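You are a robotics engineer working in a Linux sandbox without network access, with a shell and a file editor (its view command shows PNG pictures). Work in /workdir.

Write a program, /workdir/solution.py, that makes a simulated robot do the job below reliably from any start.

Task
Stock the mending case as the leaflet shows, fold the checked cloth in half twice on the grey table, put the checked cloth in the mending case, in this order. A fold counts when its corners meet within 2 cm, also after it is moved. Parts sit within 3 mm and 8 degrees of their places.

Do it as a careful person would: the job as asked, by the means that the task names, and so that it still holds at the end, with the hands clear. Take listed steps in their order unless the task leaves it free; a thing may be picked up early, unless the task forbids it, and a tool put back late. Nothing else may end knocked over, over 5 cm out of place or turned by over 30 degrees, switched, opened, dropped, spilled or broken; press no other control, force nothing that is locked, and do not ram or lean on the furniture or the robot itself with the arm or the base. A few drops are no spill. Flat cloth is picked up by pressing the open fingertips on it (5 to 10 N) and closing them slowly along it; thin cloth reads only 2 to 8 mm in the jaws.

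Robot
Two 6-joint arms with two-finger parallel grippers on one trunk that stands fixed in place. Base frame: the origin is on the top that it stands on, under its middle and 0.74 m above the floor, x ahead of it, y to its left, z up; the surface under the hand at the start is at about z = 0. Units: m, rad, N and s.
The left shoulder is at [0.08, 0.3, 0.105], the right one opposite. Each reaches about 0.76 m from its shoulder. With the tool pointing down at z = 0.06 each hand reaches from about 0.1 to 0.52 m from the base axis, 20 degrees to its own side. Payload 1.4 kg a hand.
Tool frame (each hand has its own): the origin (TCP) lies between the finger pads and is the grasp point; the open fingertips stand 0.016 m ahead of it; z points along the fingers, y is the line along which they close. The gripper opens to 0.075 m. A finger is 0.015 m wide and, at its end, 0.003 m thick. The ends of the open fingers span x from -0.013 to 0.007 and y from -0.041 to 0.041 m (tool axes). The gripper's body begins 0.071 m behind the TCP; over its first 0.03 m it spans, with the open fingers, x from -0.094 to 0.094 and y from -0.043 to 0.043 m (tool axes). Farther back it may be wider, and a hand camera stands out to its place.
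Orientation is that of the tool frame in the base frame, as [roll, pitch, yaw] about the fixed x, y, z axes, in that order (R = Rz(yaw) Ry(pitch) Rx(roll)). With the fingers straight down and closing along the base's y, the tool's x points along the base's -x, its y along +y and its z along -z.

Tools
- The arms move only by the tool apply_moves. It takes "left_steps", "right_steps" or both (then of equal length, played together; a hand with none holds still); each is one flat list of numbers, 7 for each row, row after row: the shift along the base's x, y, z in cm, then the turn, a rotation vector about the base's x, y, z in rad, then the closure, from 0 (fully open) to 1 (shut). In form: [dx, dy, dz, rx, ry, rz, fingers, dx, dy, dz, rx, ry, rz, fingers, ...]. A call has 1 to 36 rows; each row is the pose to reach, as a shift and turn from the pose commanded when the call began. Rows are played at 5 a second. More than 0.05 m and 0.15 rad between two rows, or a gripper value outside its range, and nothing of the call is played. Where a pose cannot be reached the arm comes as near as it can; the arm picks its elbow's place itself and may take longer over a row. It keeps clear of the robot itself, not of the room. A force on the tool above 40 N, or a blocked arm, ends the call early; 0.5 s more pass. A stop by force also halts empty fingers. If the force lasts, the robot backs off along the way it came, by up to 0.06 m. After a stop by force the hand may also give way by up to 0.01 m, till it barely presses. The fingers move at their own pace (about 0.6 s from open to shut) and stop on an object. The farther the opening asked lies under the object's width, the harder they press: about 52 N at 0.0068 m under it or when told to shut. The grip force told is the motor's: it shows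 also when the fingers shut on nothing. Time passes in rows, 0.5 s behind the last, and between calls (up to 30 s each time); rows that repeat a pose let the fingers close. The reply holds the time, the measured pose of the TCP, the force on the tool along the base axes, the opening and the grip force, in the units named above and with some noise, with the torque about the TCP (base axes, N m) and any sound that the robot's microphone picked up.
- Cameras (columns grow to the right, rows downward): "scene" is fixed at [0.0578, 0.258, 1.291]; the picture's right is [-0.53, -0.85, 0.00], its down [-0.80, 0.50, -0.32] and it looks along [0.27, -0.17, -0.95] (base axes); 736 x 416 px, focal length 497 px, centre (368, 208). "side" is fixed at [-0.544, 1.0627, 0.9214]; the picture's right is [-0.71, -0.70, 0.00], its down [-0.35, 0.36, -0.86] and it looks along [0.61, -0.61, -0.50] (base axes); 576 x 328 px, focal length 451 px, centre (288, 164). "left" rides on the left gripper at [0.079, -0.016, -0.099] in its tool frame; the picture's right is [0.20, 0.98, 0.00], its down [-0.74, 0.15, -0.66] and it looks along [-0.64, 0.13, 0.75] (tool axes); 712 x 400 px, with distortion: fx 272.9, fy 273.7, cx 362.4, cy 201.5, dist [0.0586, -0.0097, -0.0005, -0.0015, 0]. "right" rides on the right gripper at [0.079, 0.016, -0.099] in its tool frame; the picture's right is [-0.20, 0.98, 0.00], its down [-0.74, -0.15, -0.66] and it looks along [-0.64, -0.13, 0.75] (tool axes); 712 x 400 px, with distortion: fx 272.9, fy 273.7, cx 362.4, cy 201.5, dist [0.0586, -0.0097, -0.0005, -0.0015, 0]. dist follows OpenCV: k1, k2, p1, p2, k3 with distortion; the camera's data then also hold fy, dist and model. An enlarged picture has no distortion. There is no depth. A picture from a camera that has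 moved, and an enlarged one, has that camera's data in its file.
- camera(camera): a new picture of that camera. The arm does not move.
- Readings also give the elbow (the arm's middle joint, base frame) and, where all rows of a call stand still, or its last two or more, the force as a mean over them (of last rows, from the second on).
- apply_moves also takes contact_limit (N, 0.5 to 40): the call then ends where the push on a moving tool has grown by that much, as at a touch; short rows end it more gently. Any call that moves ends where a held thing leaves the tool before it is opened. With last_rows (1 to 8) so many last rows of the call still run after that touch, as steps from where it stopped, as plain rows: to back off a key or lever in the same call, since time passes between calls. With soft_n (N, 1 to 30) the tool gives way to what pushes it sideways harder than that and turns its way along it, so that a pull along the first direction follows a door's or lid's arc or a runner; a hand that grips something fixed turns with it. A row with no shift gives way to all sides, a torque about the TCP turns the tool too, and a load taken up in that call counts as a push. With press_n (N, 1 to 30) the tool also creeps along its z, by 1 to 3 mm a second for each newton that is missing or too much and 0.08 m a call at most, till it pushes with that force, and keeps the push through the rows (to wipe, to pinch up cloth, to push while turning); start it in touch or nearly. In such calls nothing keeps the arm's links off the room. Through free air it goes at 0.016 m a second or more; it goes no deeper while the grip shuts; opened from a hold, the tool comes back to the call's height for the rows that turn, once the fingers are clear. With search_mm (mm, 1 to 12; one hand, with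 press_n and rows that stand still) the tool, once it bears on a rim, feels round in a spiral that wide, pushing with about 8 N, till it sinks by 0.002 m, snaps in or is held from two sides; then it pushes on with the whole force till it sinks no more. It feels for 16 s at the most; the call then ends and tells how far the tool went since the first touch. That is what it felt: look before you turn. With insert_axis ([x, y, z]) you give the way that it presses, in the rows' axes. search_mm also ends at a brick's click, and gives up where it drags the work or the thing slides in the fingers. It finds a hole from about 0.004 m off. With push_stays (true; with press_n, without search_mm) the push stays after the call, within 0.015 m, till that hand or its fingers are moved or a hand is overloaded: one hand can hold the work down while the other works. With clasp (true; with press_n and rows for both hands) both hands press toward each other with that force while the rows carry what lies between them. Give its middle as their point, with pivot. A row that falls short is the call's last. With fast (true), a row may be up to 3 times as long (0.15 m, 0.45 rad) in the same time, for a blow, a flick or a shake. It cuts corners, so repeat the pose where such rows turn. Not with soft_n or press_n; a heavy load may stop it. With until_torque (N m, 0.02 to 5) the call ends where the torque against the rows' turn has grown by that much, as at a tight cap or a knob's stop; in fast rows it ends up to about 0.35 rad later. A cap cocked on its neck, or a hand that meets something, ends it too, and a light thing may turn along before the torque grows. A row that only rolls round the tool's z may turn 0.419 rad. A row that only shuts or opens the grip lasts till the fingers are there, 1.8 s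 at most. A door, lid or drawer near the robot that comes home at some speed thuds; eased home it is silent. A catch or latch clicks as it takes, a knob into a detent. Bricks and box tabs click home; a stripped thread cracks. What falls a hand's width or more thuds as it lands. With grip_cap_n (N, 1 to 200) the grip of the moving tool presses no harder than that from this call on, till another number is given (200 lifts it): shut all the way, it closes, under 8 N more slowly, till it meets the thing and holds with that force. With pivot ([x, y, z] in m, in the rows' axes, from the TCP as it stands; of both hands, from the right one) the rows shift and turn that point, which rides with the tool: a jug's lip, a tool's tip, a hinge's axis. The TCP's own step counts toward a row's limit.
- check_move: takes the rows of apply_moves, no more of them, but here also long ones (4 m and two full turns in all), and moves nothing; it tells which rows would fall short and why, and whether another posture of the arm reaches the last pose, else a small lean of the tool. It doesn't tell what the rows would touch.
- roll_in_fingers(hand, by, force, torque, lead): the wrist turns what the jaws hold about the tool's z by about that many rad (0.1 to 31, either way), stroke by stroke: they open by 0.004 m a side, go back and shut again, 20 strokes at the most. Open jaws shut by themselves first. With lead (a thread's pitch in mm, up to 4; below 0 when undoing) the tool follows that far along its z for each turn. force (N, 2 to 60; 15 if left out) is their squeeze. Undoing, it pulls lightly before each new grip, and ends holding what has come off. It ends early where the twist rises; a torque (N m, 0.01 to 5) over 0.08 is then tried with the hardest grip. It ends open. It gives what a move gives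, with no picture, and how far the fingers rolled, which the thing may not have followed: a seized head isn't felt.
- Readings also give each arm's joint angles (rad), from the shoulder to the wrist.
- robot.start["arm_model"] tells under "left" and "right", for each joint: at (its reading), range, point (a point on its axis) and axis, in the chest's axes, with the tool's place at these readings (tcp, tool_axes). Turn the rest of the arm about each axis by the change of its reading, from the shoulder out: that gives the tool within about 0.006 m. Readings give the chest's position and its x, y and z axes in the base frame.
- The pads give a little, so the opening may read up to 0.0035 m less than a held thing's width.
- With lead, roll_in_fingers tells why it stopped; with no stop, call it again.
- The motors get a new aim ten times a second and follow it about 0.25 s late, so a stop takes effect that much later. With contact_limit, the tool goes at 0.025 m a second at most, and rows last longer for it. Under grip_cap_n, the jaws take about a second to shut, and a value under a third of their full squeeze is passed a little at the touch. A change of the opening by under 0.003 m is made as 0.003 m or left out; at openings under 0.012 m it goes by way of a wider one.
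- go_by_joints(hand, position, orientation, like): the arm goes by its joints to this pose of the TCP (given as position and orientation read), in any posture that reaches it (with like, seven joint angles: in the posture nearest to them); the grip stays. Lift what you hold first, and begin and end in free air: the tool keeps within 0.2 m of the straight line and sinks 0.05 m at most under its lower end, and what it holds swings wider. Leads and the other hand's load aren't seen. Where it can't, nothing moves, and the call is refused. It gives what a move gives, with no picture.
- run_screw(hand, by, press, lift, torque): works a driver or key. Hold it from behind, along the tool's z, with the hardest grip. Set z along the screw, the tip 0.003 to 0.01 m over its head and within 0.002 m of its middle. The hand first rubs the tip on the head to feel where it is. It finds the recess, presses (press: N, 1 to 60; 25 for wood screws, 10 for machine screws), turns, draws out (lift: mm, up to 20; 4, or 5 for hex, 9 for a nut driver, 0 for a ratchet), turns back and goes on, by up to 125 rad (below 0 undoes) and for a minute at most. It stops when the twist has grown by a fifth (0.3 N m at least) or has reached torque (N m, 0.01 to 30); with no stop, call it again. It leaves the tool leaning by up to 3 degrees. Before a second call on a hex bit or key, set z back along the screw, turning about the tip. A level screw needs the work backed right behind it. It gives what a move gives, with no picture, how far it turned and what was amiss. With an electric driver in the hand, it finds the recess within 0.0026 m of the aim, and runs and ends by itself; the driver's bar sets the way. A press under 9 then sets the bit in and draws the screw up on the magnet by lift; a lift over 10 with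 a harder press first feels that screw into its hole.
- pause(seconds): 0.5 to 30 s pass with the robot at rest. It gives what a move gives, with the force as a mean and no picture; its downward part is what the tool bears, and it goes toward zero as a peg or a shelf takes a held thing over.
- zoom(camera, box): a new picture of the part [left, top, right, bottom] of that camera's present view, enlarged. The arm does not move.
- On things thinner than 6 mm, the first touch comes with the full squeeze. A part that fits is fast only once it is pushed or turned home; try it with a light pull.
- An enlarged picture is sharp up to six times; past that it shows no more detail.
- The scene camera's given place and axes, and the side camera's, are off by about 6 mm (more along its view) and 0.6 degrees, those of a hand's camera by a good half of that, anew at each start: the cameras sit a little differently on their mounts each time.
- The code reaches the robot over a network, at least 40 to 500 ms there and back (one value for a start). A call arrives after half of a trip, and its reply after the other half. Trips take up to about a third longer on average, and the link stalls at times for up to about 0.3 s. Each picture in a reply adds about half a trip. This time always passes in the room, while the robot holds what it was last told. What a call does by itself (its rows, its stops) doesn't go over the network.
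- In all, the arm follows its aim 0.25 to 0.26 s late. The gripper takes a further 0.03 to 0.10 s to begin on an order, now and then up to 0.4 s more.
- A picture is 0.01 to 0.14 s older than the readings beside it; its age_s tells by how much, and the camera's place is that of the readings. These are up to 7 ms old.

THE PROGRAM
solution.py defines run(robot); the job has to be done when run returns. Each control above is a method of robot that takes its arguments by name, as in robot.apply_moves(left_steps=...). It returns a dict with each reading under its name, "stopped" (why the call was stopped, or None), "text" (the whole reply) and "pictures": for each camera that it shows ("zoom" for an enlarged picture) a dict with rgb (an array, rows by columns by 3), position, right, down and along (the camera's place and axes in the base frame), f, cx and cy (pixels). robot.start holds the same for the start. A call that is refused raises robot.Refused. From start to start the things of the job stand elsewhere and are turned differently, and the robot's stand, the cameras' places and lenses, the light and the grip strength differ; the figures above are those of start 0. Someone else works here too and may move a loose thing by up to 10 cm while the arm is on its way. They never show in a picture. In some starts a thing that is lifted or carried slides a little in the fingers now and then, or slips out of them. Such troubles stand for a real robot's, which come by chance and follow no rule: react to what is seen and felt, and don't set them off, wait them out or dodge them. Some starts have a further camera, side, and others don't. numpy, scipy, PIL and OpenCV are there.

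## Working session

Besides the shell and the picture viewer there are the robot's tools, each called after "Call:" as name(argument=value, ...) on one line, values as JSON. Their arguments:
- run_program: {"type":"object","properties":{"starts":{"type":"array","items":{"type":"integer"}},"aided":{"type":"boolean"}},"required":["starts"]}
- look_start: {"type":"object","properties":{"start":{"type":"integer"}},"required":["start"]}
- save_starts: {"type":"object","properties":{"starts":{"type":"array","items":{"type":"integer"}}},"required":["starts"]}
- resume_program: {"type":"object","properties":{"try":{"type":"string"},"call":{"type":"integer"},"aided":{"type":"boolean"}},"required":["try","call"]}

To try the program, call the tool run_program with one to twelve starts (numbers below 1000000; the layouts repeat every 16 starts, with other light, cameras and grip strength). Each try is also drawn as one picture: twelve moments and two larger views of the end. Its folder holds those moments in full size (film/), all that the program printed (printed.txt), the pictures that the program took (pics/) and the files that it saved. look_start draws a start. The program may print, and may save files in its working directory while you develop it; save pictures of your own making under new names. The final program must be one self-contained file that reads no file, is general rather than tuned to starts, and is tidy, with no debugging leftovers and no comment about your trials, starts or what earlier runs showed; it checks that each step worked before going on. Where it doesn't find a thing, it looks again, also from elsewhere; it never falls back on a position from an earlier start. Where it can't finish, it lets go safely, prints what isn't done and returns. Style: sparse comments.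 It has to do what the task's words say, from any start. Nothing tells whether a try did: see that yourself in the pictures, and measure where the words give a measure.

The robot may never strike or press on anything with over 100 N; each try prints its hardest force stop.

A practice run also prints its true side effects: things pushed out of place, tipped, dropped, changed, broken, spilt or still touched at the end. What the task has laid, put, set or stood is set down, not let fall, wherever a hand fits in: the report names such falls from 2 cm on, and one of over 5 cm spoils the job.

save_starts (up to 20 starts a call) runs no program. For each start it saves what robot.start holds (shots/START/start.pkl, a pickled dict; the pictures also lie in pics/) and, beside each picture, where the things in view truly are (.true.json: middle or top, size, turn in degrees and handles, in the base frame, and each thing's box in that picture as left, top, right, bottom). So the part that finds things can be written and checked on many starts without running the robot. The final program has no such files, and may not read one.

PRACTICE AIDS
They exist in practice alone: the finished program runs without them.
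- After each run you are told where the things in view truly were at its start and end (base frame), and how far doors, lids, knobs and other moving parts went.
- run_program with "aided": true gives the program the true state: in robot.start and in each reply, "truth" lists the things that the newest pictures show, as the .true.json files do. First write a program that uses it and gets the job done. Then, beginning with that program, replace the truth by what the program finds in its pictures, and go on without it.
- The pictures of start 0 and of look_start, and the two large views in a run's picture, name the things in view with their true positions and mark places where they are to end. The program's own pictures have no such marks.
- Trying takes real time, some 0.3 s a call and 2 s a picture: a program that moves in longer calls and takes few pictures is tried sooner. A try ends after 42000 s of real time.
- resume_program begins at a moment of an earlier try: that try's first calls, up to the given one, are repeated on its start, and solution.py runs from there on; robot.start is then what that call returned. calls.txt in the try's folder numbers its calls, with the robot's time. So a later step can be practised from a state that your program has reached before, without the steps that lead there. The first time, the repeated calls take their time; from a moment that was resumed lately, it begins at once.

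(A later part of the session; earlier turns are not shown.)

```bash
cd /workdir && ls && wc -l src/*.py && cat src/4_parts.py
```

```text
build.py
bx.py
cg
cg2
cl.py
cs
devlib.py
dims.py
e.py
ed.py
el.py
f10.py
f11.py
f12.py
f13.py
f14.py
f2.py
f3.py
f4.py
f5.py
f6.py
f7.py
f8.py
f9.py
g1
h1
lc
lf
lg
ln
lp.py
ls2
mkvar.py
mock.py
mont.py
old
ov.py
p2.py
pics
plot.py
pm.py
rb.py
rigs
runs
shots
sm.py
solution.py
src
start0
sv.py
t.py
t1.py
t10.py
t11.py
t12.py
t13.py
t14.py
t15.py
t16.py
t17.py
t18.py
t19.py
t2.py
t20.py
t21.py
t22.py
t23.py
t24.py
t25.py
t26.py
t27.py
t28.py
t29.py
t3.py
t30.py
t31.py
t32.py
t33.py
t34.py
t4.py
t40.py
t41.py
t42.py
t43.py
t44.py
t45.py
t46.py
t5.py
t6.py
t60.py
t61.py
t62.py
t63.py
t64.py
t65.py
t66.py
t67.py
t68.py
t69.py
t7.py
t70.py
t71.py
t72.py
t73.py
t74.py
t75.py
t76.py
t77.py
t78.py
t79.py
t8.py
t80.py
t81.py
t82.py
t83.py
t84.py
t85.py
t86.py
t87.py
t88.py
t89.py
t9.py
t90.py
t91.py
t92.py
t93.py
t94.py
tt.py
v
wv.py
wv2.py
wv3.py
wz.py
x
   203 src/1_geometry.py
   296 src/2_vision.py
   137 src/3_room.py
   292 src/4_parts.py
   493 src/5_robot.py
   405 src/6_stock.py
   622 src/7_cloth.py
    22 src/8_run.py
   108 src/dev_hooks.py
  2578 total


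# --------------------------------------------------------------- the parts

NEAR, FAR, FLANK = range(3)
ALWAYS, TOP_SEEN, TOP_HIDDEN, FOOT_SEEN = range(4)
REVERSIBLE = (*THREADS, 'tape measure')
OFF_YELLOW = np.array([0, -.27, 1])


class Shape:
    """A round part: its outline and coloured patches as a camera sees them (sizes given in mm)."""

    def __init__(self, radius, height, width, reach, arcs, flanks, patches, flank_step=0):
        self.radius, self.height, self.width, self.reach = np.array([radius, height, width, reach]) / 1e3
        rows = [(r, z, share, kind, when, 0, *np.ones(3) * step) for r, z, kind, when, step in arcs
                for share in np.linspace(-.88, .88, 4 + int(r))]
        rows += [(r, z, side, FLANK, ALWAYS, (r1 - r0) / (z1 - z0), *np.ones(3) * side * flank_step)
                 for r0, z0, r1, z1 in flanks for r, z in np.linspace([r0, z0], [r1, z1], 3 + int((z1 - z0) / 3))
                 for side in (1, -1)]
        self.edge = np.array(rows) / np.r_[1e3, 1e3, np.ones(7)]
        self.args = arcs, flanks, patches  #D
        self.colours = [colour for colour, *_ in patches]
        self.patch = np.array([(r / 1e3, z / 1e3, share, kind, when, 0, i)
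                               for i, (_, r, heights, kind, when) in enumerate(patches)
                               for z in heights for share in (-.55, 0, .55)])

    def resting_height(self, axes):
        """How high the middle lies above the lowest point."""
        return abs(axes[..., 2:]) * self.height / 2 + norm(flat(axes))[..., None] * self.radius

    def lay_out(self, rows, foot, axis, eye):
        """Points, tangents and visibility of rows for each guess of foot and axis."""
        foot, axis = foot[:, None], axis[:, None]
        r, z, share, kind, when, slope = rows.T[:6]
        above = ((eye - foot) * axis).sum(-1)
        aside = eye - foot - above[..., None] * axis
        limit = np.arccos(np.minimum(r / norm(aside), 1))
        angle = np.where(kind == FAR, PI + share * (PI - limit), share * limit)[..., None]
        facing = unit(aside)
        sideways = np.cross(axis, facing)
        cosine, sine = np.cos(angle), np.sin(angle)
        out = cosine * facing + sine * sideways
        tangents = np.where((kind == FLANK)[:, None], axis + slope[:, None] * out,
                            cosine * sideways - sine * facing)
        top = above > self.height + .1 * norm(aside)
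        shown = ((when == ALWAYS) | (when == TOP_SEEN) & top | (when == TOP_HIDDEN) & ~top
                 | (when == FOOT_SEEN) & (above < 0))
        return foot + r[:, None] * out + z[:, None] * axis, tangents, shown


def spool(thread):
    return Shape(12.6, 34, 24.5, 14,
                 [(12.25, 33.85, FAR, TOP_SEEN, 0), (11.95, 33.9, NEAR, TOP_SEEN, 1),
                  (12, 33.9, NEAR, TOP_HIDDEN, 0), (3.3, 34, NEAR, TOP_SEEN, 1), (3.3, 34, FAR, TOP_SEEN, 1),
                  (12.5, 31.7, NEAR, ALWAYS, -1), (11.4, 2.9, NEAR, ALWAYS, 1),
                  (12.6, 1.9, NEAR, ALWAYS, 0), (12.2, 0, FAR, FOOT_SEEN, 0)],
                 [(11.6, 6, 11.7, 26)],
                 [(thread, 11.7, (7, 14, 21), NEAR, ALWAYS), ('white', 8.5, (34,), FAR, TOP_SEEN)])


SHAPES = {thread: spool(thread) for thread in THREADS}
SHAPES['pin pot'] = Shape(
    14.6, 26, 29, 12,
    [(14.5, 25.3, FAR, TOP_SEEN, 0), (13.55, 26.1, NEAR, TOP_SEEN, 1), (13.6, 26, NEAR, TOP_HIDDEN, 0),
     (14.55, 18.15, NEAR, ALWAYS, 0), (13.85, 1, NEAR, ALWAYS, 0), (13.5, .3, FAR, FOOT_SEEN, 0)],
    [(13.95, 3, 14.05, 14), (14.6, 20, 14.6, 24)],
    [('red', 14.5, (22,), NEAR, ALWAYS), ('red', 10, (26,), FAR, TOP_SEEN),
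     ('clear', 14, (5, 11), NEAR, ALWAYS)])
SHAPES['tape measure'] = Shape(
    18, 16, 36, 8.5,
    [(17.75, 15.6, FAR, TOP_SEEN, OFF_YELLOW), (16.85, 16.1, NEAR, TOP_SEEN, 1), (17.2, 16, NEAR, TOP_HIDDEN, 0),
     (17.75, .9, NEAR, ALWAYS, OFF_YELLOW), (17.5, .3, FAR, FOOT_SEEN, 0),
     *((groove, 16.25, kind, TOP_SEEN, 1) for groove in (3.37, 8.48) for kind in (NEAR, FAR))],
    [(17.95, 2, 17.95, 14)],
    [('yellow', 18, (4, 11), NEAR, ALWAYS), ('yellow', 13, (16,), FAR, TOP_SEEN)], OFF_YELLOW)
SHAPES['thimble'] = Shape(
    9.1, 22, 17, 12,
    [(9, .3, NEAR, ALWAYS, 0), (9, .2, FAR, FOOT_SEEN, 0), (5, 22.3, FAR, TOP_SEEN, 0),
     (4.95, 22.3, NEAR, ALWAYS, 0)],
    [(8.65, 4, 8.2, 15)],
    [('gold', 8.3, (4, 10, 16), NEAR, ALWAYS), ('gold', 3, (22,), FAR, TOP_SEEN)])
SHAPES['needle tube'] = Shape(
    8.1, 61.5, 16, 30,
    [(6.5, 61.6, FAR, TOP_SEEN, 0), (6.55, 61.6, NEAR, TOP_SEEN, 1), (6.6, 61.6, NEAR, TOP_HIDDEN, 0),
     (8, 42.15, NEAR, ALWAYS, -1), (7.6, 0, NEAR, ALWAYS, 0), (7.45, 0, FAR, FOOT_SEEN, 0)],
    [(7.85, 3, 8, 40), (8.05, 45, 8.05, 58)],
    [('green', 7.9, (6, 17, 28, 38), NEAR, ALWAYS), ('clear', 8, (49, 56), NEAR, ALWAYS)])


class Part:
    """A part with the middle of its foot and its axis."""

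    def __init__(self, name, foot, axis=Z, merit=1.):
        self.name, self.shape, self.foot, self.axis, self.merit = name, SHAPES[name], foot, axis, merit
        self.known = False
    def __repr__(self): return f'{self.name}{np.round(self.foot * 1000, 1)}{np.round(self.axis, 2)}{self.merit:.2f}'  #D

    @property
    def middle(self):
        return self.foot + self.axis * self.shape.height / 2

    @property
    def upright(self):
        return self.axis[2] > .97

    def righted(self, up):
        """A part that is alike at both ends is taken to stand on the lower one."""
        if self.name in REVERSIBLE and self.axis @ up < 0:
            return Part(self.name, 2 * self.middle - self.foot, -self.axis, self.merit)
        return self

    def moved(self, frame):
        return Part(self.name, apply(frame, self.foot), frame[:3, :3] @ self.axis, self.merit)

    def distance(self, points):
        return rod_distance(points, self.foot, self.axis, self.shape.radius, self.shape.height)

    def balls(self):
        """Small balls round the part's side."""
        side = unit(np.cross(self.axis, X if abs(self.axis[0]) < .7 else Y))
        rim = ring(0 * Z, self.shape.radius - .002, 8)[0][:, :2] @ [side, np.cross(self.axis, side)]
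        return np.array([[*self.foot + self.axis * height + out, .002] for out in rim
                         for height in np.linspace(.002, self.shape.height - .002, 3)])

    def hides(self, points, eye):
        rays = points[:, None] + unit(eye - points)[:, None] * np.arange(0, .13, .003)[:, None]
        return self.distance(rays).min(1) < .002

    def outline(self, eye):
        points, tangents, shown = self.shape.lay_out(self.shape.edge, self.foot[None], self.axis[None], eye)
        return points[0], tangents[0], shown[0]


def colour_merit(view, shape, feet, axes):
    points, _, shown = shape.lay_out(shape.patch, feet, axes, view.eye)
    pixels = view.project(points)
    merit = 1.
    for i, colour in enumerate(shape.colours):
        group = shape.patch[:, 6] == i
        share = (lookup(view.colour(colour) * view.free, pixels[:, group])).mean(1)
        merit = merit * np.where(shown[:, group].any(1), .3 + .7 * share if i else share, .85)
    return merit


def part_merit(view, shape, feet, axes):
    points, tangents, shown = shape.lay_out(shape.edge[::2], feet, axes, view.eye)
    agreement, in_view = alignment(view, points, tangents)
    outline = (agreement * (shown & in_view)).sum(1) / shown.sum(1)
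    return outline * np.sqrt(colour_merit(view, shape, feet, axes))


def best_guess(view, name, feet, axes):
    axes = np.broadcast_to(axes, feet.shape)
    merit = part_merit(view, SHAPES[name], feet, axes)
    best = merit.argmax()
    return Part(name, feet[best], axes[best], merit[best])


def find_standing(view, name, spots, tries=5):
    """Upright parts of this kind near any of the spots."""
    shape = SHAPES[name]
    merit = colour_merit(view, shape, spots, np.broadcast_to(Z, spots.shape))
    merit *= view.shows(view.project(spots + shape.height / 2 * Z))
    if name in THREADS:
        light = np.log(view.soft.mean(2) + 10)
        tops = spots + shape.height * Z
        rim = lookup(light, view.project(tops[:, None] + ring(0 * Z, .008, 6)[0]))
        merit *= np.clip(.15 + 4 * (rim.min(1) - lookup(light, view.project(tops))), .05, 1)
    found = []
    while len(found) < tries and merit.max() > .03:
        spot = spots[merit.argmax()]
        merit[norm(spots - spot) < .012] = 0
        found.append(best_guess(view, name, spot + grid(span(.005, .001), span(.005, .001), [0]), Z))
    return [part for part in found if part.merit > .2]


def find_fallen(view, name, spots, tries=8):
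    """Parts of this kind that lie, or stand on their head, near any of the spots."""
    shape = SHAPES[name]
    coarse = view.reduced(600 / np.median(view.scale(spots)))
    pixels = coarse.project(spots + shape.radius * Z)
    spots = spots[coarse.shows(pixels) & (lookup(blur(coarse.colour(shape.colours[0]), 5), pixels) > .05)]
    if not len(spots):
        return []
    axes = np.vstack([ring(0 * Z, 1, 24)[0], -Z])
    feet = spots + (shape.resting_height(axes) * Z - axes * shape.height / 2)[:, None]
    merit = np.array([part_merit(coarse, shape, *np.broadcast_arrays(*guesses)) for guesses in zip(feet, axes)])
    found = []
    for _ in range(tries):
        i, j = np.unravel_index(merit.argmax(), merit.shape)
        merit[np.ix_(axes @ axes[i] > .7, norm(spots - spots[j]) < .008)] = -1
        found.append(closed_in(view, Part(name, feet[i, j], axes[i]), .002).righted(Z))
    return [part for part in found if part.axis[2] < .985]


def closed_in(view, part, doubt):
    """The best guess near a part that may lie at any angle."""
    random = np.random.default_rng(0)
    guesses = random.normal(np.r_[part.middle, part.axis], [doubt, doubt, .001, .15, .15, .15], (2500, 6))
    for _ in range(7):
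        axes = unit(guesses[:, 3:])
        feet = guesses[:, :3] - axes * part.shape.height / 2
        best = guesses[np.argsort(-part_merit(view, part.shape, feet, axes))[:25]]
        guesses = random.multivariate_normal(best.mean(0), 1.3 * np.cov(best.T), 400)
    return best_guess(view, part.name, feet, axes)


def thread_of(view, spool):
    """The colour of a spool's thread, judged against the grey round it."""
    rows = grid([.0117], np.linspace(.007, .025, 6), span(.75, .15), [NEAR], [ALWAYS], [0])
    points = spool.shape.lay_out(rows, spool.foot[None], spool.axis[None], view.eye)[0][0]
    seen = np.median(tint(lookup(view.soft, view.project(points))), 0) - tint(grey_of(view.rgb)) + TABLE_TINT
    return min(THREADS, key=lambda thread: norm(seen - COLOURS[thread][:2]))


def fit_part(view, part, depth_doubt, tilt_doubt, sliding=False):
    """The part fitted to its edges, with the share of them that fit as its merit. A sliding part moves up or down."""
    depth = unit((part.middle - view.eye) * [1, 1, .1 if sliding else 1])

    def changed(change):
        axis = unit(part.axis + np.cross(change[3:], part.axis))
        return Part(part.name, part.middle + change[:3] - axis * part.shape.height / 2, axis)

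    change = np.zeros(6)
    for reach in (.002, .0015, .0008, .0005):
        points, tangents, shown = changed(change).outline(view.eye)
        shown = shown & (points[:, 2] > min(view.hidden_below, np.median(points[:, 2]) - .001))
        found, pixels, across = view.edges(points[shown], tangents[shown], reach, part.shape.edge[shown, 6:])
        noise = max(.5, reach * view.scale(part.middle) / 4)
        used = np.flatnonzero(shown)[found]

        def misses(change):
            miss = ((view.project(changed(change).outline(view.eye)[0][used]) - pixels) * across).sum(1)
            return np.r_[np.sign(miss) * np.sqrt(np.log1p((miss / noise) ** 2)),
                         change[:3] / .02, change[:3] @ depth / depth_doubt, change[3:] / tilt_doubt]
        fit = least_squares(misses, change, x_scale=[.001] * 3 + [.03] * 3, max_nfev=15)
        change = fit.x
    fitted = changed(change)
    fitted.merit = (abs(fit.fun[:-7]) < 1.2).sum() / max(view.shows(view.project(points[shown])).sum(), .45 * shown.sum())
    return fitted


def refound(view, part, level, reach):
    """The part fitted within reach of where it was, with its foot near that level."""
    rough = view.reduced(2500 / view.scale(part.middle))
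    guess = best_guess(rough, part.name, flat(part.foot) + grid(span(reach, .002), span(reach, .002), [level]), part.axis)
    if part.upright:
        guess = best_guess(rough, part.name, guess.foot + grid(span(.003, .0005), span(.003, .0005), [0]), part.axis)
    else:
        guess = closed_in(rough, guess, .003)
    if guess.merit < .2:
        return guess
    fits = []
    for foot in (guess.foot, *ring(guess.foot, .002, 6)[0]):
        fits.append(fit_part(view, Part(part.name, foot, guess.axis), .001 if part.upright else .003, .002))
        if fits[-1].merit > .8:
            break
    return max(fits, key=lambda fit: fit.merit)


def slid_fits(view, part, hinge, play):
    """Fits of a held part that has slid up or down, turned about the hinge, and moved sideways within the play."""
    rough = view.reduced(1500 / view.scale(part.middle))
    for tilts in np.split(span(.65, .05), 9):
        aside, tilt, rise = grid(span(play, .002), tilts, span(.016 + play, .0006)).T[..., None]
        axes = rot(tilt * hinge) @ part.axis
        feet = part.middle + aside * np.cross(hinge, Z) + rise * Z - axes * part.shape.height / 2
        guess = best_guess(rough, part.name, feet, axes)
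        if guess.merit > .15:
            yield fit_part(view, guess, 5e-5 + play / 6, .04, True)


def fit_held(view, part, hinge, carried):
    """A held part, as little moved as the view allows."""
    def credit(fit):
        return fit.merit - (fit is not unmoved) * (.1 + .4 * norm(fit.axis - part.axis) + 10 * norm(flat(fit.middle - part.middle)))

    fitted = unmoved = fit_part(view, part, 3e-5, .001, carried)
    for play, enough in ((0, .75), (.012, .5 if carried else .75)):
        if fitted.merit < enough:
            fitted = max([fitted, *slid_fits(view, part, hinge, play)], key=credit)
    return fitted


def distinct(parts):
    """The best of the guesses that share a place."""
    kept = []
    for part in sorted(parts, key=lambda part: -part.merit):
        if all(norm(part.middle - other.middle) > .017 for other in kept):
            kept.append(part)
    return kept
```

```bash
cd /workdir && cat > e.py <<'EOF'
from ed import *
f='4_parts.py'
sub(f,"arcs, flanks, patches, flank_step=0):","arcs, flanks, patches, flank_step=0, grooves=()):")
sub(f,"""        self.edge = np.array(rows) / np.r_[1e3, 1e3, np.ones(7)]
""","""        fine = [(r, height + .25, share, kind, TOP_SEEN, 0, 1, 1, 1) for r in grooves for kind in (NEAR, FAR)
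                for share in np.linspace(-.88, .88, 4 + int(r))]
        self.edge = np.array(rows + fine) / np.r_[1e3, 1e3, np.ones(7)]
        self.rough_edge = self.edge[:len(rows):2]
""")
sub(f,"""(17.5, .3, FAR, FOOT_SEEN, 0),
     *((groove, 16.25, kind, TOP_SEEN, 1) for groove in (3.37, 8.48) for kind in (NEAR, FAR))],""","""(17.5, .3, FAR, FOOT_SEEN, 0)],""")
sub(f,"('yellow', 13, (16,), FAR, TOP_SEEN)], OFF_YELLOW)","('yellow', 13, (16,), FAR, TOP_SEEN)], OFF_YELLOW, (3.37, 8.48))")
sub(f,"shape.lay_out(shape.edge[::2], feet","shape.lay_out(shape.rough_edge, feet")
EOF
python3 e.py && grep -n "edge\[::2\]" src/*.py; python3 build.py x/full.py && python3 t94.py 163_start310 142_start38 2>&1 | tail -30
```

```text
2582 lines
163_start310 8 teal0.87 pin p0.84 orang0.73 thimb0.71 pink0.58 grey0.83 needl0.82 tape 0.56
142_start38 9 tape 0.80 brown0.79 teal0.75 pin p0.73 pink0.73 brown0.72 thimb0.72 needl0.66 grey0.58
```

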